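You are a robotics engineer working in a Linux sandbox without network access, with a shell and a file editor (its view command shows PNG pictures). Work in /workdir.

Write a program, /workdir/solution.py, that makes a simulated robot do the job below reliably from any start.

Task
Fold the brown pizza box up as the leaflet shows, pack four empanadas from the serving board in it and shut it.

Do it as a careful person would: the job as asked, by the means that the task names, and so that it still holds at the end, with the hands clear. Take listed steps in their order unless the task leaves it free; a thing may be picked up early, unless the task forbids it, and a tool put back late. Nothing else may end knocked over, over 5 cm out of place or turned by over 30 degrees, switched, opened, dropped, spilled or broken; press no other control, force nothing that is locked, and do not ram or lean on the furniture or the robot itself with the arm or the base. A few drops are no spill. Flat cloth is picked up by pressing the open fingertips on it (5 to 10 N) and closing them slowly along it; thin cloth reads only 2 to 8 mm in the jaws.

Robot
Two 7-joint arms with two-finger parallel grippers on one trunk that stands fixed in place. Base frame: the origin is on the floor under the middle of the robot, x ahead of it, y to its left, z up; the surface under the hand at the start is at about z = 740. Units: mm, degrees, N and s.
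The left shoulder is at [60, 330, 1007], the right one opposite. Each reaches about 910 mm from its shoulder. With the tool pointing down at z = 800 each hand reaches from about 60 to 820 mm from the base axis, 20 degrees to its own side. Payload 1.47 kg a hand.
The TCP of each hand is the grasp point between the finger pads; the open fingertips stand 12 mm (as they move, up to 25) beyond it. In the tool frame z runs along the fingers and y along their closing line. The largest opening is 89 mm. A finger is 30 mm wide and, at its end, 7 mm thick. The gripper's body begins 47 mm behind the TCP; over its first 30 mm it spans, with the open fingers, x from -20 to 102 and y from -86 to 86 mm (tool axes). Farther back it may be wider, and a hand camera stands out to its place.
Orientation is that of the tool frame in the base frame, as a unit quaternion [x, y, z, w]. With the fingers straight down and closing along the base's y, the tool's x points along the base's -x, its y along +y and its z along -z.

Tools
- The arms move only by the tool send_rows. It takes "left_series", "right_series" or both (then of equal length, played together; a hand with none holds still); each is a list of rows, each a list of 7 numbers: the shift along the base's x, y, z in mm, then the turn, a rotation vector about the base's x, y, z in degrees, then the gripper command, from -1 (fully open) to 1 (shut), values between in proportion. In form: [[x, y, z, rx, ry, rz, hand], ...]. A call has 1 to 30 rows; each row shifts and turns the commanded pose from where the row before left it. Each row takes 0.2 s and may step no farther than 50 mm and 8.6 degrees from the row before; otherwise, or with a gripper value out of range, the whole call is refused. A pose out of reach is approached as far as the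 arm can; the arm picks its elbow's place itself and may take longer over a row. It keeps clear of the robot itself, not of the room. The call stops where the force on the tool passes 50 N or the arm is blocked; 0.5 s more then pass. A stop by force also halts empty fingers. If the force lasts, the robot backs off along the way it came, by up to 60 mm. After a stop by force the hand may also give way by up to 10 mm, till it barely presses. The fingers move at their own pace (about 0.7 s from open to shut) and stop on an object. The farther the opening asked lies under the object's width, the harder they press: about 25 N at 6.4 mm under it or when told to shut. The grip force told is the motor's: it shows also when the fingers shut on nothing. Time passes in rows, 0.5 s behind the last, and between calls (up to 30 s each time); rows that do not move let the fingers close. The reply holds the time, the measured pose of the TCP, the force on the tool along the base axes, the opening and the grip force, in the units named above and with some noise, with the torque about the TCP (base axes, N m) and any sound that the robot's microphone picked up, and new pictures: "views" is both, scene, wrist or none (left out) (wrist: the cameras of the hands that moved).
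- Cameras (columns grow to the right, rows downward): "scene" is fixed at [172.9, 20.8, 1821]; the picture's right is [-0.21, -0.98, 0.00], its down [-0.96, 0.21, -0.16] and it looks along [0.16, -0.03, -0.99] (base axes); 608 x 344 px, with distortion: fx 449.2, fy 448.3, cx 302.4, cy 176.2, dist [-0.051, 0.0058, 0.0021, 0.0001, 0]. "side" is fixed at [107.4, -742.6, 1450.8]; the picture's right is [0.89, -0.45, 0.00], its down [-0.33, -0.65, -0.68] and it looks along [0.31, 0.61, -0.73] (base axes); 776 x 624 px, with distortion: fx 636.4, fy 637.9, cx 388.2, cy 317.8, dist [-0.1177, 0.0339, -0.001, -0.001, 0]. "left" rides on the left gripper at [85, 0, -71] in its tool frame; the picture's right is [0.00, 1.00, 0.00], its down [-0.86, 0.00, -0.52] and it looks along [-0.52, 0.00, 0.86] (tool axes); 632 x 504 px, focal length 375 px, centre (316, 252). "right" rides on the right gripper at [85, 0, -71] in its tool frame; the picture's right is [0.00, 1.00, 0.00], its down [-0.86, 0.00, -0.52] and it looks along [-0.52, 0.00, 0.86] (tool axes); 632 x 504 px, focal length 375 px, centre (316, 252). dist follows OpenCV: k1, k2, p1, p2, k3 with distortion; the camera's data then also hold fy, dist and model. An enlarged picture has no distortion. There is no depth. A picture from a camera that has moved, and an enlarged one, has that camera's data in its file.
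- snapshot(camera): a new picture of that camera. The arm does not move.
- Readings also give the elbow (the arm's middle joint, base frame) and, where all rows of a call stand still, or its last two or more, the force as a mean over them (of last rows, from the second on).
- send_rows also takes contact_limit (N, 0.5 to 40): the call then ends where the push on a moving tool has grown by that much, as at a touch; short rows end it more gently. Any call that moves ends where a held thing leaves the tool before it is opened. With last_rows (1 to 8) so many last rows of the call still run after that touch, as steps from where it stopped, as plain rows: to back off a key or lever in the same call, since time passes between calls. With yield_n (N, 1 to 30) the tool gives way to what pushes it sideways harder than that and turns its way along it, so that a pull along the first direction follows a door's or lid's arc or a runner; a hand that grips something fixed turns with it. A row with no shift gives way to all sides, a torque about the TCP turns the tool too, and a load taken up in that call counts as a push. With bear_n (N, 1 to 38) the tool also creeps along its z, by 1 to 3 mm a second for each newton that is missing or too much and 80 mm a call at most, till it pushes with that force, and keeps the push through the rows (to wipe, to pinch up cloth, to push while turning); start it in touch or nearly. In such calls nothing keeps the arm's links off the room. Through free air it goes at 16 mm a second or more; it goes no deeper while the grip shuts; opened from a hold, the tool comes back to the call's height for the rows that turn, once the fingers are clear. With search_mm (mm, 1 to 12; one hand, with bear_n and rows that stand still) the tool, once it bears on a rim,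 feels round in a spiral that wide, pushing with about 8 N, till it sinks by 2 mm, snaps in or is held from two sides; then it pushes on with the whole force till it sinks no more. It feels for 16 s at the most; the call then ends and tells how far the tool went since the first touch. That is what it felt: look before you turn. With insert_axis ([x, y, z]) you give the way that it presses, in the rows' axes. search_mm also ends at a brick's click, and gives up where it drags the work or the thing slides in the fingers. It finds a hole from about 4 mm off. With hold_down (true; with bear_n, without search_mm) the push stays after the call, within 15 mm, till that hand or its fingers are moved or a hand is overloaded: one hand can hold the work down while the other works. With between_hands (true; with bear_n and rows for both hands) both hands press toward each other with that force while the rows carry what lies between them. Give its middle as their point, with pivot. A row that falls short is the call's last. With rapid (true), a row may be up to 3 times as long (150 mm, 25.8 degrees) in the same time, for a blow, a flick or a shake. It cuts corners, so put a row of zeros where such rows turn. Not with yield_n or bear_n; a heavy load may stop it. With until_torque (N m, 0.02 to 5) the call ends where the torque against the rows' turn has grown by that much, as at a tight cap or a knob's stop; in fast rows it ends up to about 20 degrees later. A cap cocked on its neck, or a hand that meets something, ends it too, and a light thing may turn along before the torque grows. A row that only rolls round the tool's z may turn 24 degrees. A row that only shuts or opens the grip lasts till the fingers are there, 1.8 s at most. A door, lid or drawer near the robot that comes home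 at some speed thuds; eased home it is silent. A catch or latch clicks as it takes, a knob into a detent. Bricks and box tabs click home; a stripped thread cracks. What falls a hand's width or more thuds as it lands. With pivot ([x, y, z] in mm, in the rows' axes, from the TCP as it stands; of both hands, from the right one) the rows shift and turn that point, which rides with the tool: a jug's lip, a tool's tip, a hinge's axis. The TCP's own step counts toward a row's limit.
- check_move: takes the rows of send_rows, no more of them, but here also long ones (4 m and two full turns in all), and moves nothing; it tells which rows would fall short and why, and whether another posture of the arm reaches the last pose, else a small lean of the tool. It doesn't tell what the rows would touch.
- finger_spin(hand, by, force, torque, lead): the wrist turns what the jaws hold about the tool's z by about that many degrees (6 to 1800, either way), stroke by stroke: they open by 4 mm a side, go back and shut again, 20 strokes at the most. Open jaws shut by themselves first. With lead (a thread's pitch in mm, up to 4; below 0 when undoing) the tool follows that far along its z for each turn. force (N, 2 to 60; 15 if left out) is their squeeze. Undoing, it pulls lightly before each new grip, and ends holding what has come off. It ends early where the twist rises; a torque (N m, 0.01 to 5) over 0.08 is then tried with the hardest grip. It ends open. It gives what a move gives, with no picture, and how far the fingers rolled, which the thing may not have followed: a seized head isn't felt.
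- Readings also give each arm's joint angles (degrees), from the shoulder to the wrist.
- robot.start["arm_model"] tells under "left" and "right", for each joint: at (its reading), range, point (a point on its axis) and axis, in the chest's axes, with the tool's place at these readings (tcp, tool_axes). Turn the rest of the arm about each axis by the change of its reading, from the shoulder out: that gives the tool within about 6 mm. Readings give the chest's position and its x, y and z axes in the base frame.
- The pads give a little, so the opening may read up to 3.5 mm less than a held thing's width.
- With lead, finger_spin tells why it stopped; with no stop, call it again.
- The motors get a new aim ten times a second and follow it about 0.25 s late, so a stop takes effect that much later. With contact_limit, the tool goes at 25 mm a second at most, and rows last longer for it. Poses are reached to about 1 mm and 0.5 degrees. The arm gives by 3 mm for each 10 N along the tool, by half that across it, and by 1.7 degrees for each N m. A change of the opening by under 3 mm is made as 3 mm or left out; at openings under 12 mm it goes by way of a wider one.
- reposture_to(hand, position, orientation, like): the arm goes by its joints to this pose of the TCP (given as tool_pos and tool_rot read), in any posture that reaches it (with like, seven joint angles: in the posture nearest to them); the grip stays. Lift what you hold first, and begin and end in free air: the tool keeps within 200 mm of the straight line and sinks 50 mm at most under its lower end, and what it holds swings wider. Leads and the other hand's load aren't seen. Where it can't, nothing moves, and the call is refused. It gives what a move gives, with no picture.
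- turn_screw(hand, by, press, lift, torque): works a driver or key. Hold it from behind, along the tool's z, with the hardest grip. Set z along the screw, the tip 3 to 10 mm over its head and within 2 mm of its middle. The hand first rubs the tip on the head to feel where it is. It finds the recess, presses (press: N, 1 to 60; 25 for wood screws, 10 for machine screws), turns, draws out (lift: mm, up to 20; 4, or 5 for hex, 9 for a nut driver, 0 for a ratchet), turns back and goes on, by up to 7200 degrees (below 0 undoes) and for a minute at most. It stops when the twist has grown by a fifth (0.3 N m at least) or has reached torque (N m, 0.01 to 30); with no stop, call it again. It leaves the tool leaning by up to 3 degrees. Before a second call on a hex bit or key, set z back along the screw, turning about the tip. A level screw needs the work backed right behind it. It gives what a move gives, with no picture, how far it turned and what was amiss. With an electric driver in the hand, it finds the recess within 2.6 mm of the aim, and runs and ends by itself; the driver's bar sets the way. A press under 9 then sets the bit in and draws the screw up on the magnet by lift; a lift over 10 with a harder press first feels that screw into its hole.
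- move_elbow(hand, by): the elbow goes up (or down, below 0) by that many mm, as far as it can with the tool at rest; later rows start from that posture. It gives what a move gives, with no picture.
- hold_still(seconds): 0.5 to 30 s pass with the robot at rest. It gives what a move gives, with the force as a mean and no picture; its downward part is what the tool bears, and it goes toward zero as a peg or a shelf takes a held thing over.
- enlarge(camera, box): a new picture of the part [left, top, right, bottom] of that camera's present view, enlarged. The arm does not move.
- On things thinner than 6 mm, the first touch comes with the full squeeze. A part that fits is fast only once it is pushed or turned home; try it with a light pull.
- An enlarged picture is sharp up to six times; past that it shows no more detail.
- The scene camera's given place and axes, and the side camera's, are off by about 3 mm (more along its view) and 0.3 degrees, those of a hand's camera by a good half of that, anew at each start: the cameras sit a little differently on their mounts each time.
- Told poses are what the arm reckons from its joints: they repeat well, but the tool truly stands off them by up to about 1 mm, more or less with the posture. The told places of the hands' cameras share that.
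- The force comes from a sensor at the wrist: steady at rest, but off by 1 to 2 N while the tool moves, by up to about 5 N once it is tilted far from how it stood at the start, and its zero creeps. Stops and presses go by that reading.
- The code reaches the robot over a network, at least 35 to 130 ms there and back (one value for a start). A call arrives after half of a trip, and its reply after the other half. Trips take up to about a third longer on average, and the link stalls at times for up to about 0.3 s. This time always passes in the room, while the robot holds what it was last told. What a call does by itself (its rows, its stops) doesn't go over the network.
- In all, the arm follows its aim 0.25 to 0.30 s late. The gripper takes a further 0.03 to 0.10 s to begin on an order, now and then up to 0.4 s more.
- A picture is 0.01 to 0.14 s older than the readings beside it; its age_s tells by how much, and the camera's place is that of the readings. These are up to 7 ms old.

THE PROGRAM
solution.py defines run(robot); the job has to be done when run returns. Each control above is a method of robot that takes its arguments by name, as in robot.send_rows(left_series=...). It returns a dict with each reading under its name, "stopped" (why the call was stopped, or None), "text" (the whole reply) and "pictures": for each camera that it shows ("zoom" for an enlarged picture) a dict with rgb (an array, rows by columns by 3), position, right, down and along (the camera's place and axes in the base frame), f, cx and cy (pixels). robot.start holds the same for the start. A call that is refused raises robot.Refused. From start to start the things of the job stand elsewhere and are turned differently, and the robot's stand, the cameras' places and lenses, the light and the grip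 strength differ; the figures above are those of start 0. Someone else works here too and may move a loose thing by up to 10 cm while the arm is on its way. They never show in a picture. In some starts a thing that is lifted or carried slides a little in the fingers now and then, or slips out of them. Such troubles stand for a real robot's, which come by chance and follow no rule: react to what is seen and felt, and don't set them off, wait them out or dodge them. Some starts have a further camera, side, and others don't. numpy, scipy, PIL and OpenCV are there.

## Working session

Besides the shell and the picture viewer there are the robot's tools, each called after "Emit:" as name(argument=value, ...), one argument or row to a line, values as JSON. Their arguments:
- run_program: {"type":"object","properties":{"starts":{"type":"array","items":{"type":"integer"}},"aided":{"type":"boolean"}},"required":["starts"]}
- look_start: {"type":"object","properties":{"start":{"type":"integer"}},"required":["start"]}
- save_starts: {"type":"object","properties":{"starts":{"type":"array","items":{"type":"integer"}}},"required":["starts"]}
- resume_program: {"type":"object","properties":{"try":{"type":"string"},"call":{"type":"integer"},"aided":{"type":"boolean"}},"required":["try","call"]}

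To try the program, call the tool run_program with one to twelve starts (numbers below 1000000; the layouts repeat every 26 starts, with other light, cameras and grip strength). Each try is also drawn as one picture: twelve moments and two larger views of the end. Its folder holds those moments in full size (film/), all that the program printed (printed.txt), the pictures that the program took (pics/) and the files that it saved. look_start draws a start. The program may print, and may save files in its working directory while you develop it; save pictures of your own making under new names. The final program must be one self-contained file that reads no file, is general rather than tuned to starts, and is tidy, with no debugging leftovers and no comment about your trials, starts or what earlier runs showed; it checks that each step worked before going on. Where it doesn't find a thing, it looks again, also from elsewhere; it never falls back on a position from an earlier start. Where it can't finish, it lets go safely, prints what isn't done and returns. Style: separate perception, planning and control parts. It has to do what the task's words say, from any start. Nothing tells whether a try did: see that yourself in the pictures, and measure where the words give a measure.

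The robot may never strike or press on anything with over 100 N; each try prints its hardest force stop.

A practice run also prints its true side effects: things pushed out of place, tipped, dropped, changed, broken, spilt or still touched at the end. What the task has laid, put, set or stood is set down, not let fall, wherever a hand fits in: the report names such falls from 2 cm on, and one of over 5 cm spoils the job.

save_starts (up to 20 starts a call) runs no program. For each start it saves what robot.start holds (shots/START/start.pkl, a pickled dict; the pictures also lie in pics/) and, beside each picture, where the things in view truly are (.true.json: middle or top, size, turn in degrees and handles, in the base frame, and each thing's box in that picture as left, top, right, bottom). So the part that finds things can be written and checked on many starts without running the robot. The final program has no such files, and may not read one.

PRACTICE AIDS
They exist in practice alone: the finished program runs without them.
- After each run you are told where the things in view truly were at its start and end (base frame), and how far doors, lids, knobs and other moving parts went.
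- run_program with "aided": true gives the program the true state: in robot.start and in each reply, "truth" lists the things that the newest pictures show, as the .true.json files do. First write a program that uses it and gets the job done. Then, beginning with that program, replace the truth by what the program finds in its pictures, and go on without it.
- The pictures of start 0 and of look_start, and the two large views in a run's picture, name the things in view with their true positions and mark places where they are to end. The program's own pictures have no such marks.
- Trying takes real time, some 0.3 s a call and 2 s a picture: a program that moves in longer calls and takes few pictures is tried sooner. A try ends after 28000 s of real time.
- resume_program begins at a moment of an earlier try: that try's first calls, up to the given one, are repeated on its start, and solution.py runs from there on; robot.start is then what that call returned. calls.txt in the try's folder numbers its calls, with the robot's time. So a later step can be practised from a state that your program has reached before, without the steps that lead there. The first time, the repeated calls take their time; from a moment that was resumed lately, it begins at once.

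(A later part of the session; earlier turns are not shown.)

```bash
cd /workdir; cat src/p4_job.py
```

```text
class Step(NamedTuple):
    """A step of the job: where it is done, how, which creases it moves, and what it must achieve."""
    name: str
    station: str
    act: object
    creases: tuple
    done: object


class Job:
    """The steps of the job, each checked and, if need be, repeated."""

    TRIES = 4
    HOLD_FORCE, BRACE_FORCE, SLIDE_FORCE = 30, 5, 12
    SLIP_ALLOWANCE = 1.25
    LOCKED_FRONT = {"front wall": 89.5, "wall top": 90, "inner wall": 90, "near side": 89.4, "far side": 89.4,
                    "near front ear": 88, "far front ear": 88}

    def __init__(self, robot):
        self.rig = Rig(robot)
        self.eyes = Eyes(robot, self.rig.offsets)
        self.box = self.room = self.holder = None
        self.locked = ()
        self.views = []

    def steps(self):
        def folded(name, station, act, creases, least, also=()):
            return Step(name, station, act, (*creases, *also), lambda: all(self.box[c] > least for c in creases))

        def ears(end):
            return [ear_name(side, end) for side in (NEAR, FAR)]

        return [
            *(folded(f"folding the {side_name(side)} up", side_name(side), partial(self.fold_side, side),
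                     [side_name(side)], 72, [ear_name(side, FRONT), ear_name(side, BACK)]) for side in (FAR, NEAR)),
            folded("folding the back ears in", "back ears", partial(self.fold_ears, BACK), ears(BACK), 75),
            folded("folding the front ears in", "front", partial(self.fold_ears, FRONT), ears(FRONT), 75),
            Step("folding and locking the front wall", "front", self.fold_front, ("front wall", "wall top"),
                 lambda: bool(self.locked)),
            folded("raising the back wall", "lid", self.raise_back_wall, ["back wall"], 18, ["lid"]),
            *(folded(f"folding the lid's {wing_name(side)}", "lid", partial(self.fold_wing, side),
                     [wing_name(side)], 82) for side in (FAR, NEAR)),
            folded("folding the lid's flap", "lid", self.fold_flap, ["flap"], 35, ["back wall", "lid"]),
            Step("packing four empanadas", "packing", self.pack, (), lambda: len(self.sort_empanadas()[0]) == 4),
            Step("shutting the box", "closing", self.shut, ("lid",), lambda: self.box["lid"] > 82),
        ]

    def run(self):
        steps = self.steps()
        while steps and self.carry_out(steps[0]):
            steps.pop(0)
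        self.let_go()
        print("Not done: " + "; ".join(step.name for step in steps) if steps else "The box is packed and shut.")

    def carry_out(self, step):
        fresh = self.room is not None
        for _ in range(self.TRIES):
            try:
                if not fresh:
                    self.survey(step.creases if self.box else ())
                    if step.done():
                        return True
                self.place(step.station)
                step.act()
                self.survey(step.creases)
                if step.done():
                    return True
                raise Failed("the pictures don't show it done")
            except Failed as trouble:
                print(f"Trouble with {step.name}: {trouble}")
                self.let_go()
                fresh = False
        return False

    def let_go(self):
        """Free both hands and draw them back from the box."""
        rig = self.rig
        for hand in sorted(HANDS, key=lambda hand: hand in rig.holding):
            try:
                if hand in rig.holding:
                    rig.release(hand)
                elif rig.tip_height(hand) < 230:
                    rig.sync(hand)
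                    pose = rig.told[hand].opened(min(OPEN, rig.opening(hand) + 14))
                    back = pose.moved(-70 * pose.rotation[:, 2])
                    rig.move(**{hand: [pose.slow(3), back, rig.above(hand, back, 70)]}, step=20)
            except Failed as trouble:
                print(f"Trouble drawing the {hand} hand back: {trouble}")
        self.holder = None

    # Looking

    def survey(self, unsure=()):
        """Overlook the table with each free hand, and find the box and what stands round it."""
        hands = [hand for hand in HANDS if hand not in self.rig.holding]
        x = float(np.clip(self.box["x"] + 20, 400, 500)) if self.box else 470.0
        for shift in (0, -70, 50):
            for hand in hands:
                self.rig.travel(hand, lookout(hand, x + shift))
            self.views = [self.eyes.look(hand, overview=True) for hand in hands]
            fit = self.box and track_box(self.views, self.box, self.locked, unsure)
            if not (fit and fit.sure()):
                extra = [self.eyes.look("scene")] if shift else []
                found = find_box(self.views + extra, self.box or Box({"x": x, "y": 0, "yaw": 180})).box
                fit = track_box(self.views, found, self.locked, unsure)
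            if fit.sure():
                self.box = fit.box
                if len(hands) == len(HANDS):
                    self.room = Room(self.views, self.box)
                return
        raise Failed("the box can't be made out")

    def look(self, hand, unsure=()):
        """Measure the box again from where a hand stands, just before it touches."""
        view = self.eyes.look(hand)
        fit = track_box([view], self.box, self.locked, unsure)
        if fit.contradicted():
            raise Failed("the box isn't as expected")
        moved = np.linalg.norm(fit.box.origin - self.box.origin) + 2 * abs(wrap(fit.box["yaw"] - self.box["yaw"]))
        self.box = fit.box
        if moved > 25:
            raise Failed("the box has moved")
        return view

    def calibrate(self):
        """Learn how the hand cameras sit, and how the arms disagree, by looking at the blank from all round."""
        fits = {}
        for hand, poses in CALIBRATION_POSES.items():
            home, views = self.rig.told[hand], []
            for pose in poses:
                self.travel(hand, pose)
                views.append(self.look(hand))
            self.rig.travel(hand, home)
            views.append(self.look(hand))
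            fits[hand] = Fit(views, self.box, {"x": 5, "y": 5, "yaw": 2})
            if fits[hand].support() < 0.85:
                raise Failed("the pictures of the blank disagree")
        offset = fits["left"].box.origin - fits["right"].box.origin
        if np.linalg.norm(offset) > 7:
            raise Failed("the blank has moved")
        self.rig.offsets.update(left=offset / 2, right=-offset / 2)
        self.eyes.mounts = {hand: fits[hand].mounts[hand] for hand in HANDS}

    def expect(self, angles):
        self.box = self.box.changed(angles)

    # Moving in the box frame

    def move(self, **arguments):
        return self.rig.move(**{name: [pose.on(self.box) for pose in value] if name in HANDS else value
                                for name, value in arguments.items()})

    def travel(self, hand, pose):
        self.rig.travel(hand, pose.on(self.box))

    def force(self, hand):
        return self.rig.force(hand) @ self.box.axes

    def approach(self, hand, pose):
        """Bring a hand to just above pose, looking on the way and feeling for walls in the way."""
        self.rig.travel(hand, self.rig.above(hand, pose.on(self.box), 190))
        self.look(hand)
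        self.move(**{hand: [pose.moved(70 * W)]})
        if self.move(**{hand: [pose.moved(4 * W)]}, step=5, contact_limit=5):
            raise Failed(f"the {hand} hand met something on its way down")

    def hold(self, hand, pose, against=np.zeros(3)):
        """Hold the base down with one hand, braced against a push, unless it is held there already."""
        if self.holder is not pose:
            self.unhold()
            self.approach(hand, pose)
            self.rig.hold(hand, pose.on(self.box), self.HOLD_FORCE, -self.BRACE_FORCE * self.box.axes @ against)
            self.holder = pose

    def unhold(self):
        """End any hold, and look round with both hands."""
        if self.rig.holding:
            for hand in HANDS:
                self.rig.release(hand)
            self.holder = None
            self.survey()

    # Sliding the box to where the hands can work on it

    def place(self, station):
        if any(pose is self.holder for _, pose in STATIONS[station]):
            return
        self.unhold()
        for _ in range(4):
            if self.locked:
                movers = [("left", front_jaws(-18.5, 25, 11.5))]
            else:
                flat = self.box["front wall"] + self.box["wall top"] + self.box["inner wall"] < 10
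                movers = [("left", presser(0, -135 if flat else -30, 270, 6, 0)), ("right", presser(0, 200, 90, 0, 0))]
            goal = Placer(self.rig.arms, self.room).choose(self.box, station, movers)
            if goal is None:
                break
            self.slide(dict(movers), goal)
            self.survey()
        if not self.eyes.mounts:
            self.calibrate()

    def slide(self, movers, goal):
        """Slide the box to goal: a tray by its front wall, a blank under a fingertip of each hand."""
        for hand, pose in movers.items():
            self.approach(hand, pose)
        start = self.box
        change = {"x": goal["x"] - start["x"], "y": goal["y"] - start["y"], "yaw": wrap(goal["yaw"] - start["yaw"])}
        count = math.ceil((math.hypot(change["x"], change["y"]) + 3.5 * abs(change["yaw"])) / 10) + 1
        boxes = [start.changed({name: start[name] + share * change[name] for name in change})
                 for share in np.linspace(0, 1 if self.locked else self.SLIP_ALLOWANCE, count + 1)]

        if self.locked:
            pose = movers["left"]
            self.rig.move(left=[pose.on(start).slow(5), pose.opened(0).on(start).slow(5),
                                *(pose.opened(0).on(box) for box in boxes)])
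        else:
            ways = {hand: [self.rig.pressed(hand, pose.on(box), self.SLIDE_FORCE) for box in boxes]
                    for hand, pose in movers.items()}
            self.rig.move(**{hand: [way[0].slow(6)] for hand, way in ways.items()})
            self.rig.move(**{hand: [way[0].slow(4), *way] for hand, way in ways.items()}, bear_n=self.SLIDE_FORCE)
        self.box = goal
        ends = {hand: pose.on(boxes[-1]) for hand, pose in movers.items()}
        self.rig.move(**{hand: [pose.moved(2 * W).slow(5), pose.moved(65 * W), self.rig.above(hand, pose, 130)]
                         for hand, pose in ends.items()})

    # Folding

    def lift_edge(self, hand, pusher, out, crease, length, push, top):
        """Lift a flat panel by pressing the fingers' narrow side on its cut edge and swinging it up.

        pusher(distance, w) is the pose at that distance from the crease, in the direction out.
        """
        for _ in range(4):
            self.travel(hand, pusher(length + 7, 130))
            self.look(hand, [crease])
            start = max(0.0, self.box[crease])
            edge = length * cos(start)
            self.move(**{hand: [pusher(length + 7, 4)]})
            if start > 35:
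                return
            self.rig.tare(hand)
            away = unit((self.rig.told[hand].position - self.rig.arms[hand].shoulder) * [1, 1, 0])
            rise = -0.2 * (self.box.axes @ out) @ away
            pose = pusher(edge - push / 3, -0.8 + rise * push * 2 / 3)
            self.move(**{hand: [pusher(length + 7, -0.4).slow(5), pusher(edge + 1, -0.8).slow(4), pose.slow(4)]})
            for _ in range(4):
                force = self.force(hand)
                if force @ out > push - 1.5 and force[2] < 5:
                    break
                more = np.clip(push - force @ out, 0, 8)
                pose = pose.moved(-out * self.rig.GIVE * more + W * (rise * more + 0.4 * (force[2] - 2)))
                self.move(**{hand: [pose]}, step=2)
            self.move(**{hand: [pose.moved(out * (length * cos(a) - edge) + W * (length * (sin(a) - sin(start)) + 0.5))
                                for a in np.arange(start + 4, top + 1, 4)]})
            if self.force(hand) @ out > 2:
                return
            self.move(**{hand: [pusher(length + 7, length * sin(top)), pusher(length + 7, 130)]})
        raise Failed(f"the {crease} slips off the fingers")

    def fold_side(self, side):
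        """Lift a side and press it right over, so that it springs back to about upright."""
        pusher = partial(side_pusher, side)
        self.hold("left", side_holder(side), against=-side * U)
        self.lift_edge("right", pusher, side * U, side_name(side), SIDE_HEIGHT, push=15, top=52)
        self.expect({side_name(side): 82, ear_name(side, FRONT): -30, ear_name(side, BACK): -30})
        self.move(right=[pusher(13, 36), pusher(-10, 36), pusher(-44, 36)], step=5)
        for out, w, force in ((-53, 28, 12), (-57, 23, 18), (-59, 20, 22), (-60, 17, 25), (-60, 13, 25)):
            self.rig.move(right=[self.rig.pressed("right", pusher(out, w).on(self.box), force)], step=4)
            if self.rig.tip_height("right") < 18.6 or np.linalg.norm(self.force("right")) > 40:
                break
        self.move(right=[pusher(-48, 36), pusher(-15, 38), pusher(0, 38).slow(4), pusher(14, 38).slow(6),
                         pusher(25, 45)], step=8)
        self.move(right=[pusher(35, 150)])
        self.rig.release("left")
        self.holder = None

    def fold_ears(self, end):
        """Sweep both ears at one end well past square, so that they stay about square."""
        hand, holder = ("right", ("left", BACK_EAR_HOLDER)) if end == BACK else ("left", ("right", FRONT_HOLDER, V))
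        self.hold(*holder)
        for side in (NEAR, FAR):
            name, pusher = ear_name(side, end), partial(ear_pusher, side, end)
            if self.box[name] > 75:
                continue
            self.travel(hand, pusher(-78, 58, 150))
            self.look(hand, [name])
            self.expect({name: 86})
            self.move(**{hand: [pusher(-78, 58), *map(pusher, np.linspace(-65, 148, 19))]})
            self.move(**{hand: [*map(pusher, np.linspace(138, 35, 10)), pusher(35, 46, 70)]})
            if end == FRONT:
                self.right_side(side)
            self.move(**{hand: [pusher(35, 46, 150)]})

    def right_side(self, side):
        """Press a side's front ear down till the side stands upright, and ease off."""
        pusher = partial(ear_pusher, side, FRONT, 88, 26)
        self.move(left=[pusher(70), pusher(56), pusher(45).slow(5)])
        self.move(left=[pusher(52).slow(7), pusher(70)])

    def fold_front(self):
        """Raise the front wall, roll the inner wall over the ears and press its tabs into their slots."""
        self.hold("right", FRONT_HOLDER, against=V)
        if self.rolled() < 30:
            self.crease_wall_top()
        self.travel("left", front_jaws(70, 170))
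        self.look("left", ["front wall", "wall top"])
        if self.rolled() < 30:
            raise Failed("the front wall's top hasn't creased")
        if self.rolled() < 80:
< truncated lines 311-349 >
...100 * sin(a) - 11) for a in np.arange(start + 2, 84, 5)),
                        behind(11, 88)])
        self.move(left=[behind(11, 40), top_folder(84, 0, 19).slow(5)], step=12)
        self.expect({"front wall": 24, "wall top": 48})
        self.move(left=[top_folder(84 - 78 * s, 20 * s ** 2, 19 - 3 * s, min(4, 12 * s))
                        for s in np.linspace(0.05, 1, 24)])
        self.move(left=[top_folder(6 + 24 * s, 20 - 20 * s, 16 + 29 * s) for s in np.linspace(0.12, 1, 8)]
                  + [top_folder(30, 0, 45).moved(100 * W)], step=25)

    def roll_inner_wall(self):
        """Push the front wall upright and the inner wall over the ears, then fold it down with a fingertip."""
        wall, top = self.box["front wall"], self.rolled()
        start = top_roller(wall, top).moved(-12 * V)
        self.move(left=[start.moved(60 * W), start])
        self.expect({"front wall": 38, "wall top": 52, "inner wall": 3})
        self.move(left=[top_roller(wall + (89 - wall) * s, top + (92 - top) * s ** 2) for s in np.linspace(0, 1, 26)])
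        self.move(left=[top_presser(-21, 52, 47, 0).slow(10)])
        self.move(left=[top_presser(-21, 51, 47, 14).slow(4), top_presser(-24, 45, 36, 20).slow(5)])
        self.move(left=[top_presser(-30, 35, 37, 14).slow(6)])
        if np.linalg.norm(self.force("left")) > 22:
            raise Failed("the inner wall has slipped from under the finger")
        self.move(left=[top_presser(-30, 29, 35, 0).slow(5)])

    def catch_inner_wall(self):
        """With both its creases soft already: push the front wall up with one finger, the other above the inner wall."""
        wall = self.box["front wall"]
        self.move(left=[top_catcher(wall, 45).moved([0, -12, 90]), top_catcher(wall, 45).moved(-12 * V)], step=20)
        self.move(left=[top_catcher(wall + (88 - wall) * s, 45 - 20 * s) for s in np.linspace(0, 1, 12)])
        self.move(left=[front_jaws(-33, 31, 4).slow(10)])

    def lock_front(self, u):
        """Pinch the inner wall upright at its foot, then press the wall's top down, u mm from the pinch."""
        pinch = front_jaws(-18, 6, 2).opened(0)
        self.move(left=[front_jaws(-27, 22, 4).slow(3), front_jaws(-27, 6, 4).slow(6), pinch.slow(6)])
        for _ in range(4):
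            pinch = pinch.moved(-4 * V)
            self.move(left=[pinch.slow(3)])
            if self.rig.opening("left") < 13:
                break
        if not 6 < self.rig.opening("left") < 13:
            raise Failed("the inner wall won't go down")
        self.expect(self.LOCKED_FRONT)
        above = front_jaws(-4, 60).moved(u * U)
        self.move(left=[pinch.opened(20).slow(5), front_jaws(-14, 60, 7), above.slow(4)], step=15)
        self.move(left=[above.moved(-7 * W), above.moved(-17 * W).slow(8)], step=10)
        self.move(left=[above.moved(10 * W)], step=10)

    def pinched(self, what):
        if not 1.2 < self.rig.opening("right") < 6:
            raise Failed(f"the jaws have missed the {what}")

    def raise_back_wall(self):
        """Lift the lid's end off the table, take it by the flap and swing the back wall up."""
        self.hold("left", LID_HOLDER)
        length = FLAP_V + FLAP_LENGTH - LID_V
        if self.box["back wall"] + self.box["lid"] < 8:
            self.lift_edge("right", lid_pusher, V, "lid", length, push=10, top=36)
            self.expect({"lid": 14})
            self.move(right=[lid_pusher(length + 7, length * sin(30)), lid_pusher(length + 7, 170)], step=12)
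        self.travel("right", lid_pusher(length + 7, 200))
        self.look("right", ["lid"])
        wall, lid = self.box["back wall"], self.box["lid"]
        if wall + lid < 6.5:
            raise Failed("the lid fell back")
        jaws = partial(flap_jaws, opening=30, elevation=max(35, wall + lid))
        self.move(right=[jaws(wall, lid + 25, 0, -50), jaws(wall, lid + 5, 0, -40), jaws(wall, lid, 0, -15)])
        self.move(right=[jaws(wall, lid, 0, 24)], step=10)
        self.move(right=[jaws(wall + 2, max(lid, 20), 0, 24), flap_jaws(wall + 2, max(lid, 20), 8, 24).slow(5)], step=10)
        self.pinched("flap")
        self.expect({"back wall": 32, "lid": 17})
        self.move(right=[flap_jaws(4 + 16 * s, 22 + 24 * s, 8 - 8 * s, 24) for s in np.linspace(0, 1, 9)]
                  + [flap_jaws(20 + 72 * s, 46 - 36 * s, -14 * s, 24 - 2 * s) for s in np.linspace(0.08, 1, 14)])
        self.move(right=[flap_jaws(92 - 42 * s, 10 + 15 * s, 14 * s - 14, 22 + 2 * s) for s in np.linspace(0.1, 1, 10)])
        self.move(right=[flap_jaws(46, 25, 0, 24, 40).slow(6), flap_jaws(44, 24, 0, -70, 40)], step=15)

    def fold_wing(self, side):
        """Turn a wing in with the jaws, then squeeze it flat on the lid, so that it stays square."""
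        name = wing_name(side)
        self.hold("left", LID_HOLDER)

        def posed(maker):
            return partial(maker, self.box["back wall"], self.box["lid"], side)

        self.travel("right", posed(wing_jaws)(60, 255, 40))
        self.move(right=[posed(wing_jaws)(self.box[name], 200, 40)])
        self.look("right")
        if self.box[name] < 58:
            jaws, start = posed(wing_jaws), max(0.0, self.box[name])
            self.move(right=[jaws(start, 170, 40), jaws(start, 121, 40)], step=20)
            self.move(right=[jaws(start, 121).slow(4)])
            self.pinched(name)
            self.expect({name: 66})
            self.move(right=[jaws(a, 121) for a in np.linspace(start + 7, 132, 18)])
            self.move(right=[jaws(a, 121) for a in np.linspace(125, 70, 8)])
            self.move(right=[jaws(70, 121, 25).slow(4), jaws(70, 200, 25)], step=25)
        self.move(right=[posed(wing_squeezer)(35, 200), posed(wing_squeezer)(48, 175)])
        self.look("right")
        squeezer = posed(wing_squeezer)
        self.expect({name: 90})
        self.move(right=[squeezer(48)], step=20)
        self.move(right=[squeezer(11), squeezer(5, rear=0, front=32)], step=5)
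        self.move(right=[squeezer(-10, rear=0, front=29)], step=5)
        self.move(right=[squeezer(-10, rear=3, front=3).slow(4)])
        self.move(right=[squeezer(-10, rear=-5).slow(6), squeezer(5, rear=-6).slow(3), squeezer(22).slow(6),
                         squeezer(48), squeezer(40, 190), squeezer(-50, 260)])

    def fold_flap(self):
        """Take the flap by its end and turn it in past square."""
        self.hold("left", LID_HOLDER)
        self.travel("right", flap_jaws(*self.lid_angles(), -90, 40))
        self.look("right")
        wall, lid, flap = self.lid_angles()
        self.move(right=[flap_jaws(wall, lid, flap, -30, 40), flap_jaws(wall, lid, flap, 24, 40)], step=15)
        self.move(right=[flap_jaws(wall, lid, flap, 24).slow(5)])
        self.pinched("flap")
        self.expect({"flap": 50, "back wall": 26})
        self.move(right=[flap_jaws(20, 2, a, 24) for a in np.linspace(flap + 12, 104, 13)])
        self.move(right=[flap_jaws(20 + (wall - 20) * s, 2 + (lid - 2) * s, 104 - 47 * s, 24)
                         for s in np.linspace(0.15, 1, 7)])
        self.move(right=[flap_jaws(wall, lid, 57, 24, 40).slow(5), flap_jaws(wall, lid, 57, -70, 40)], step=20)

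    def lid_angles(self):
        return self.box["back wall"], self.box["lid"], self.box["flap"]

    # Packing

    BOARD_Z, FLOOR_Z = TABLE_Z + 12, TABLE_Z + CARD
    TOUCH, SQUEEZES, GRIP_FORCE, LEAST_WEIGHT = 45.6, (44.0, 43.2, 42.4), 1.7, 0.4

    def in_box(self, point):
        u, v, _ = self.box.to_local(point)
        return abs(u) < SIDE_U and abs(v) < WALL_V

    def sort_empanadas(self):
        """The empanadas in the latest survey: those in their slots, by slot, and the others."""
        seen = []
        for view in self.views:
            seen += [e for e in find_empanadas(view, self.BOARD_Z) if not self.in_box(e.foot)]
            seen += [e for e in find_empanadas(view, self.FLOOR_Z) if self.in_box(e.foot)]
        packed, loose, taken = {}, [], []
        for empanada in sorted(seen, key=lambda e: -e.score):
            if len(taken) == 4 or any(np.linalg.norm(empanada.foot - foot) < 32 for foot in taken):
                continue
            taken.append(empanada.foot)
            offsets = np.abs(self.box.to_local(empanada.foot)[:2] - SLOTS)
            slot = SLOTS[np.argmin(offsets.sum(1))]
            askew = abs(wrap(2 * (empanada.yaw - self.box["yaw"]))) / 2
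            if offsets.max(1).min() < 14 and askew < 18:
                packed[slot] = empanada
            else:
                loose.append(empanada)
        return packed, loose

    def pack(self):
        for _ in range(8):
            packed, loose = self.sort_empanadas()
            if len(packed) == 4:
                return
            if not loose:
                self.search_table()
                packed, loose = self.sort_empanadas()
            if not loose:
                raise Failed("an empanada is missing")
            slot = next(slot for slot in SLOTS if slot not in packed)
            self.carry(min(loose, key=lambda e: np.linalg.norm(e.foot - self.box.origin)), slot)
            self.survey()

    def search_table(self):
        """Add pictures from other places to the latest survey."""
        self.views.append(self.eyes.look("scene"))
        for x, y in ((560, 330), (380, 400), (470, 20)):
            self.rig.travel("left", Pose(np.array([x, y, 1130.0]), tool_down(0, -15), OPEN))
            self.views.append(self.eyes.look("left"))

    def measure_empanada(self, empanada):
        """Look at an empanada from right above it; returns it and the azimuth at which to take it."""
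        for _ in range(3):
            azimuth = grasp_azimuth(self.rig.arms["left"], self.room, empanada)
            self.rig.travel("left", tips_at(empanada.foot + 135 * W, tool_down(azimuth), OPEN))
            view = self.eyes.look("left")
            x, y, _ = empanada.foot
            ring = view.project(empanada.foot + np.array([[34 * heading(empanada.yaw + a) for a in (70, 110, 250, 290)]]))
            z = self.FLOOR_Z if self.in_box(empanada.foot) else \
                TABLE_Z if view.sample(view.table, ring).mean() > 0.6 else self.BOARD_Z
            found = find_empanadas(view, z, 1.0, (x - 110, x + 110), (y - 110, y + 110))
            if not found:
                break
            before, empanada = empanada, min(found, key=lambda e: np.linalg.norm(e.foot - empanada.foot))
            if np.linalg.norm((empanada.foot - before.foot)[:2]) < 15:
                return empanada, azimuth + wrap(2 * (empanada.yaw - azimuth)) / 2
        raise Failed("the empanada isn't where it was")

    def grip_gently(self):
        """Touch an empanada, then squeeze a little at a time till the grip will carry it; returns the opening asked."""
        self.rig.grip("left", self.TOUCH)
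        for asked in self.SQUEEZES:
            if self.rig.grip("left", asked) > self.GRIP_FORCE:
                return asked
        raise Failed("the jaws have missed the empanada")

    def carry(self, empanada, slot):
        """Take an empanada to its slot. One that slips out on the way is left for the next survey to find."""
        empanada, azimuth = self.measure_empanada(empanada)
        rig = self.rig

        def at(foot, height, angle, opening):
            return tips_at(foot + height * W, tool_down(angle), 46).opened(opening)

        def target():
            foot = self.box.to_base((*slot, CARD))
            middle = outward(rig.arms["left"], foot)
            return foot, middle + wrap(self.box["yaw"] + 180 - middle)

        def set_down(foot, angle):
            rig.move(left=[at(foot, 70, angle, grip), at(foot, 36, angle, grip)], step=15)
            rig.move(left=[at(foot, 10, angle, grip), at(foot, 4, angle, grip).slow(3)], step=5, contact_limit=4)
            rig.grip("left", 54)
            rig.move(left=[at(foot, 130, angle, 54)], step=25)

        rig.move(left=[at(empanada.foot, 45, azimuth, 62)])
        if rig.move(left=[at(empanada.foot, 4, azimuth, 62)], step=5, contact_limit=2.5):
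            raise Failed("the fingers met something beside the empanada")
        empty = rig.load("left")
        grip = self.grip_gently()
        high = 72 + TABLE_Z - empanada.foot[2]
        foot, angle = target()
        midway = at((foot + empanada.foot) / 2, high, (azimuth + angle) / 2, grip)
        rig.move(left=[at(empanada.foot, 14, azimuth, grip).slow(2), at(empanada.foot, high, azimuth, grip)], step=20)
        rig.move(left=[midway, at(foot, 70, angle, grip)], step=30)
        if rig.load("left") - empty < self.LEAST_WEIGHT and rig.grip_force("left") < self.GRIP_FORCE:
            rig.move(left=[at(foot, 130, angle, grip)])
            return
        try:
            self.look("left")
        except Failed:
            rig.move(left=[midway], step=30)
            set_down(empanada.foot, azimuth)
            raise
        set_down(*target())

    # Shutting

    def shut(self):
        """Push the lid over with one hand while the other steers the flap in behind the front wall."""
        self.travel("left", flap_guide(-190, 170))
        wall, lid, _ = self.lid_angles()
        self.travel("right", lid_closer(wall, lid, 0).moved([0, 60, 130]))
        self.look("right")
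        wall, lid, _ = self.lid_angles()
        first = lid_closer(wall, lid, 0)
        self.move(right=[first.moved([0, 20, 40]), first.moved(15 * V)])
        self.move(right=[first], step=8)
        self.move(right=[lid_closer(wall + (92 - wall) * s, lid + (30 - lid) * s, 128 - 60 * max(0, s - 0.55))
                         for s in np.linspace(0.05, 1, 20)])
        self.move(right=[lid_closer(92, 30 + 20 * s, 101 - 20 * s, s) for s in np.linspace(0.2, 1, 5)])
        self.move(right=[lid_closer(92, 50 + 15 * s, 81 - 11 * s, 1 + s) for s in np.linspace(0.2, 1, 5)])
        if self.force("right")[2] > 9:
            raise Failed("the wings have caught on the sides")
        tips = [flap_crease(91, 65) - FLAP_LENGTH * slope(a) for a in np.linspace(26, 80, 10)]
        self.move(left=[flap_guide(tips[0][1] - 15, tips[0][2] - 12)])
        self.move(left=[flap_guide(v + 1, w - 12) for _, v, w in tips])
        self.move(left=[flap_guide(-64, 58).slow(5)], right=[lid_closer(91, 76, 70, 3, 8).slow(5)])
        self.move(left=[flap_guide(-70, 58).slow(5)], right=[lid_closer(91, 83, 70, 4, 2).slow(5)])
        press = presser(-25, -55, 270, 12, 0, w=50)
        self.move(left=[flap_guide(-90, 62), flap_guide(-90, 110), press.moved(37 * W)], step=15)
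        self.expect({"back wall": 88, "lid": 92, "flap": 88})
        self.move(left=[press.moved(10 * W).slow(5), press.slow(6)])
        caught = self.force("left")[2] > 8
        self.move(left=[press.moved(37 * W), flap_guide(-150, 180)],
                  right=[tips_at((25, 30, 100), tool_down(90)), tips_at((25, 150, 190), tool_down(90))], step=20)
        if caught:
            raise Failed("the flap has caught on the front wall")


def run(robot):
    Job(robot).run()
```

```bash
cd /workdir; sed -n 305,355p src/p4_job.py; cat fl.sh lg.sh; cat dev.py; cat build.py
```

```text
            self.crease_wall_top()
        self.travel("left", front_jaws(70, 170))
        self.look("left", ["front wall", "wall top"])
        if self.rolled() < 30:
            raise Failed("the front wall's top hasn't creased")
        if self.rolled() < 80:
            self.roll_inner_wall()
        elif self.rolled() < 150:
            self.catch_inner_wall()
        else:
            self.move(left=[front_jaws(-33, 90, 15), front_jaws(-33, 31, 15)], step=10)
        self.expect({"front wall": 45, "wall top": 50, "inner wall": 35})
        self.move(left=[front_jaws(-26, 22, 3), front_jaws(-16, 16, 2)], step=4)
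        if self.rig.opening("left") > 28:
            raise Failed("the inner wall won't go down")
        for u in (0, 45, -70, 0):
            self.lock_front(u)
            if self.rig.clicks >= 2:
                self.locked = tuple(self.LOCKED_FRONT)
                self.move(left=[front_jaws(-4, 150)])
                return
            self.move(left=[front_jaws(-30, 70, 8), front_jaws(-30, 22, 6)], step=10)
        raise Failed("the tabs don't click into their slots")

    def rolled(self):
        return self.box["wall top"] + self.box["inner wall"]

    def crease_wall_top(self):
        """Stand the front panels up, then press the front wall down again while the inner wall stays upright."""
        if self.box["front wall"] < 20:
            self.lift_edge("left", front_pusher, -V, "front wall", 100, push=15, top=52)
            self.expect({"front wall": 33})
            self.move(left=[front_pusher(35, 80), front_pusher(15, 82)], step=9)
            self.move(left=[front_pusher(50, 78), front_pusher(95, 70), front_pusher(105, 130)], step=9)
        self.travel("left", front_jaws(60, 150, 110))
        self.look("left", ["front wall"])
        start = self.box["front wall"]
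        if start < 20:
            raise Failed("the front wall fell back")

        def behind(out, w):
            return front_jaws(out - 50, w, out)

        self.move(left=[behind(112 * cos(start) + 3, 125), behind(112 * cos(start) + 3, 100 * sin(start) - 9),
                        *(behind(100 * cos(a) + 1.5, 100 * sin(a) - 11) for a in np.arange(start + 2, 84, 5)),
                        behind(11, 88)])
        self.move(left=[behind(11, 40), top_folder(84, 0, 19).slow(5)], step=12)
        self.expect({"front wall": 24, "wall top": 48})
        self.move(left=[top_folder(84 - 78 * s, 20 * s ** 2, 19 - 3 * s, min(4, 12 * s))
                        for s in np.linspace(0.05, 1, 24)])
        self.move(left=[top_folder(6 + 24 * s, 20 - 20 * s, 16 + 29 * s) for s in np.linspace(0.12, 1, 8)]
#!/bin/bash
# fl.sh RUN STEPWORD NLINES : compact log from a step on
awk -v w="STEP.*$2" '$0 ~ w {p=1} p' runs/$1/log.txt | grep -v -E "lift_edge|travel|approach|hold<|let_go|release" | sed -E -e 's/ t[0-9]+ send/ /' -e 's/[nf]be=[0-9]+ ?//g' -e 's/<[a-z_]*//g' -e 's/STOP stopped in row ([0-9]+).*held thing.*/LEFT\1/' -e 's/ TRUE/ T/' -e 's/ o0.0//' | cut -c1-${W:-150} | head -${3:-30}
#!/bin/bash
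# lg.sh RUN FROM TO : log lines between calls, without travels
awk -v a=$2 -v b=$3 '{n=($1 ~ /^[0-9]+$/)?$1:n} n>=a && n<=b' runs/$1/log.txt | grep -vE "travel<|approach<.*F\[-?[01] -?[01] -?[01]\]" | sed -E -e 's/ t[0-9]+ send/ /' -e 's/ TRUE/ T/' -e "${4:-s/x/x/}" | cut -c1-${W:-200}


# ================= DEV WRAPPER =================
import sys, time, pickle, zlib, base64, traceback, builtins
STATE = None; STOP_AFTER = None; HOOK = None
np.set_printoptions(suppress=True, linewidth=250)
def log(*a):
    with open('log.txt', 'a') as f: f.write(' '.join(map(str, a)) + '\n')
def print(*a):
    log('PRINT', *a); builtins.print(*a)
TN = {'near side': 'right side', 'far side': 'left side', 'near front ear': 'right front ear', 'far front ear': 'left front ear',
      'near back ear': 'right back ear', 'far back ear': 'left back ear', 'near wing': 'right lid wing', 'far wing': 'left lid wing', 'flap': 'lid flap'}
SH = {'near side': 'ns', 'far side': 'fs', 'near front ear': 'nfe', 'far front ear': 'ffe', 'near back ear': 'nbe', 'far back ear': 'fbe', 'near wing': 'nw', 'far wing': 'fw',
      'flap': 'flap', 'front wall': 'front', 'wall top': 'top', 'inner wall': 'inner', 'back wall': 'bw', 'lid': 'lid'}
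def r1(v, n=0): return '[' + ' '.join('%.*f' % (n, x) for x in v) + ']'
class Proxy:
    def __init__(s, robot, n=0):
        s.r = robot; s.n = n; s.start = robot.start; s.Refused = robot.Refused; s.truth = {}; s.last = []; s.job = None; s.note(robot.start); s.t0 = time.time()
    def note(s, rep):
        s.fresh = {}
        for t in rep.get('truth') or []:
            if t['name'] == 'empanada': s.fresh.setdefault('emp', []).append(t)
            else: s.fresh[t['name'].replace('brown pizza box', '').strip() or 'box'] = t
        s.truth.update(s.fresh)
    def angles(s):
        return ' '.join('%s=%.0f' % (SH[k], s.fresh[TN.get(k, k)]['now']) for k in SH if k not in s.job.locked and TN.get(k, k) in s.fresh and abs(s.fresh[TN.get(k, k)].get('now') or 0) > 1.5)
    def __getattr__(s, name):
        def call(**k):
            where = '<'.join('%s' % f.name for f in reversed(traceback.extract_stack()[:-1]) if f.name not in ('move', 'call', 'run', 'carry_out', '<module>', '<listcomp>') and 'solution' in f.filename)
            where = '<'.join(dict.fromkeys(where.split('<')))[:26]
            try: rep = getattr(s.r, name)(**k)
            except s.Refused as e:
                log('REFUSED', name, where, e); raise
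            s.n += 1; s.note(rep)
            if name in ('snapshot', 'enlarge'): return rep
            hands = [h for h in HANDS if h + '_series' in k or k.get('hand') == h] or ['left']
            out = '%d t%.0f %s %s' % (s.n, rep['clock'], name[:4] + ('*%d' % len(k[hands[0] + '_series']) if name == 'send_rows' else ''), where)
            box = s.job.box
            for h in HANDS:
                if h in hands or h in s.job.rig.holding and abs(rep[h + '_ft_force'][2] - 30) > 5:
                    p = np.array(rep[h + '_tool_pos']) - s.job.rig.offsets[h]; R = Rotation.from_quat(rep[h + '_tool_rot']).as_matrix(); F = np.array(rep[h + '_ft_force'])
                    tip = p + R[:, 2] * tip_length(rep[h + '_opening'])
                    if box: tip, F = box.to_local(tip), F @ box.axes
                    out += ' |%s %s F%s o%.1f' % (h[0], r1(tip), r1(F), rep[h + '_opening']) + (' g%.1f' % rep[h + '_gripper_force'] if 1 < rep[h + '_gripper_force'] and rep[h + '_opening'] > 14 else '') + (' z%.2f' % F[2] if name == 'hold_still' else '')
                    q = np.array(rep[h + '_joint angles']); a = s.job.rig.arms[h]; m = np.minimum(q - a.low, a.high - q)
                    if m.min() < 4: out += ' q%d!' % (m.argmin() + 1)
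            heard = re.findall('heard:.*', rep['text'])
            extra = rep['stopped'] or ('OUT OF REACH ' + rep['text'][:200] if 'out of reach' in rep['text'] else '')
            now = s.angles().split(); new = [a for a in now if a not in s.last]; s.last = now
            log(out, *new, *heard, ('STOP ' + extra[:150]) if extra else '')
            return rep
        return call
HOLDERS = {'FRONT_HOLDER': FRONT_HOLDER, 'BACK_EAR_HOLDER': BACK_EAR_HOLDER, 'LID_HOLDER': LID_HOLDER}
class DevJob(Job):
    states = {}; fits = []
    def report(s, tag):
        P = s.rig.robot; b = s.box
        if b is None: return
        n = P.n
        if P.truth and (b['back wall'] + b['lid'] > 5 or 3 < b['front wall'] < 85): P.snapshot(camera='side' if 'side' in P.start.get('pictures', {}) or STATE else 'scene')
        out = '  %d %s box(%.1f %.1f %.1f) ' % (n, tag, b['x'], b['y'], b['yaw']) + ' '.join('%s=%.0f' % (SH[k], b[k]) for k in SH if abs(b[k]) > 1.5 and k not in s.locked)
        t = P.fresh.get('box')
        if t and abs(P.truth.get('lid', {}).get('now') or 0) < 45:
            out += ' TRUE(%.1f %.1f %.1f)' % (*t['centre'][:2], t['yaw'] % 360)
        log(out, '|| ' + P.angles() if P.fresh else '')
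        s.fits.append((n, tag, dict(b.values), dict(s.eyes.mounts), dict(s.rig.offsets))); pickle.dump(s.fits, open('fits.pkl', 'wb'))
    def survey(s, *a, **k):
        try: return Job.survey(s, *a, **k)
        finally: s.report('survey'); s.save()
    def look(s, *a, **k):
        try: return Job.look(s, *a, **k)
        finally: s.report('look')
    def calibrate(s):
        Job.calibrate(s); s.report('calib'); log('  mounts', {k: r1(v, 2) for k, v in s.eyes.mounts.items()}, r1(s.rig.offsets['left'], 2)); s.save()
    def slide(s, movers, goal):
        log('  SLIDE to', goal['x'], goal['y'], goal['yaw']); Job.slide(s, movers, goal)
    def save(s):
        if s.box is None or s.room is None: return
        st = dict(offsets=s.rig.offsets, box=s.box.values, mounts=s.eyes.mounts, lights=s.eyes.lights, locked=s.locked, room=s.room.__dict__, step=getattr(s, 'now', None), n=s.rig.robot.n,
                  told={h: tuple(p) for h, p in s.rig.told.items()}, holding={h: tuple(p) for h, p in s.rig.holding.items()}, holder=next((k for k, v in HOLDERS.items() if v is s.holder), None))
        s.states[st['n']] = base64.b64encode(zlib.compress(pickle.dumps(st))).decode(); pickle.dump(s.states, open('states.pkl', 'wb'))
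    def load(s, st):
        s.rig.offsets.update(st['offsets']); s.box = Box(st['box']); s.eyes.mounts = st['mounts']; s.eyes.lights = st.get('lights') or {k: (v, 80.) for k, v in st['tints'].items()}; s.locked = st['locked']; s.room = Room.__new__(Room); s.room.__dict__ = st['room']
        s.rig.told = {h: Pose(*p) for h, p in st['told'].items()}; s.rig.holding = {h: Pose(*p) for h, p in st['holding'].items()}; s.holder = HOLDERS.get(st['holder'])
        s.rig.robot.n = st['n']; s.skip = st['step']
    def steps(s):
        steps = Job.steps(s); names = [t.name for t in steps]
        if STOP_AFTER: steps = steps[:1 + [STOP_AFTER in n for n in names].index(True)]
        if getattr(s, 'skip', None):
            steps = steps[names.index(s.skip):]
            if not s.rig.holding: s.survey()
            if steps[0].done(): steps = steps[1:]
        return steps
    def carry_out(s, step):
        s.now = step.name; log('STEP', step.name, 'call', s.rig.robot.n, 'wall %.0f' % (time.time() - s.rig.robot.t0))
        return Job.carry_out(s, step)
def run(robot):
    P = Proxy(robot); job = P.job = DevJob(P)
    if STATE: job.load(pickle.loads(zlib.decompress(base64.b64decode(STATE))))
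    try: HOOK(job) if HOOK else job.run()
    except Exception:
        print(traceback.format_exc()[-900:])
"""build.py final | dev [stop=NAME] [resume=RUN:CALL] [hook=file]"""
import sys,glob,pickle
src=''.join(open(f).read() for f in sorted(glob.glob('src/p*.py')))
if sys.argv[1]!='final':
    o=dict(a.split('=',1) for a in sys.argv[2:]); src+=open('dev.py').read()
    if 'stop' in o: src+='\nSTOP_AFTER=%r\n'%o['stop']
    if 'resume' in o:
        r,c=o['resume'].split(':'); d=glob.glob('runs/%s*'%r)[0]; S=pickle.load(open(d+'/states.pkl','rb'))
        if int(c) not in S: print('have',sorted(S)); sys.exit(1)
        src+='\nSTATE=%r\n'%S[int(c)]; print(d)
    if 'hook' in o: src+=open(o['hook']).read()
open('solution.py','w').write(src); compile(src,'solution.py','exec')
```

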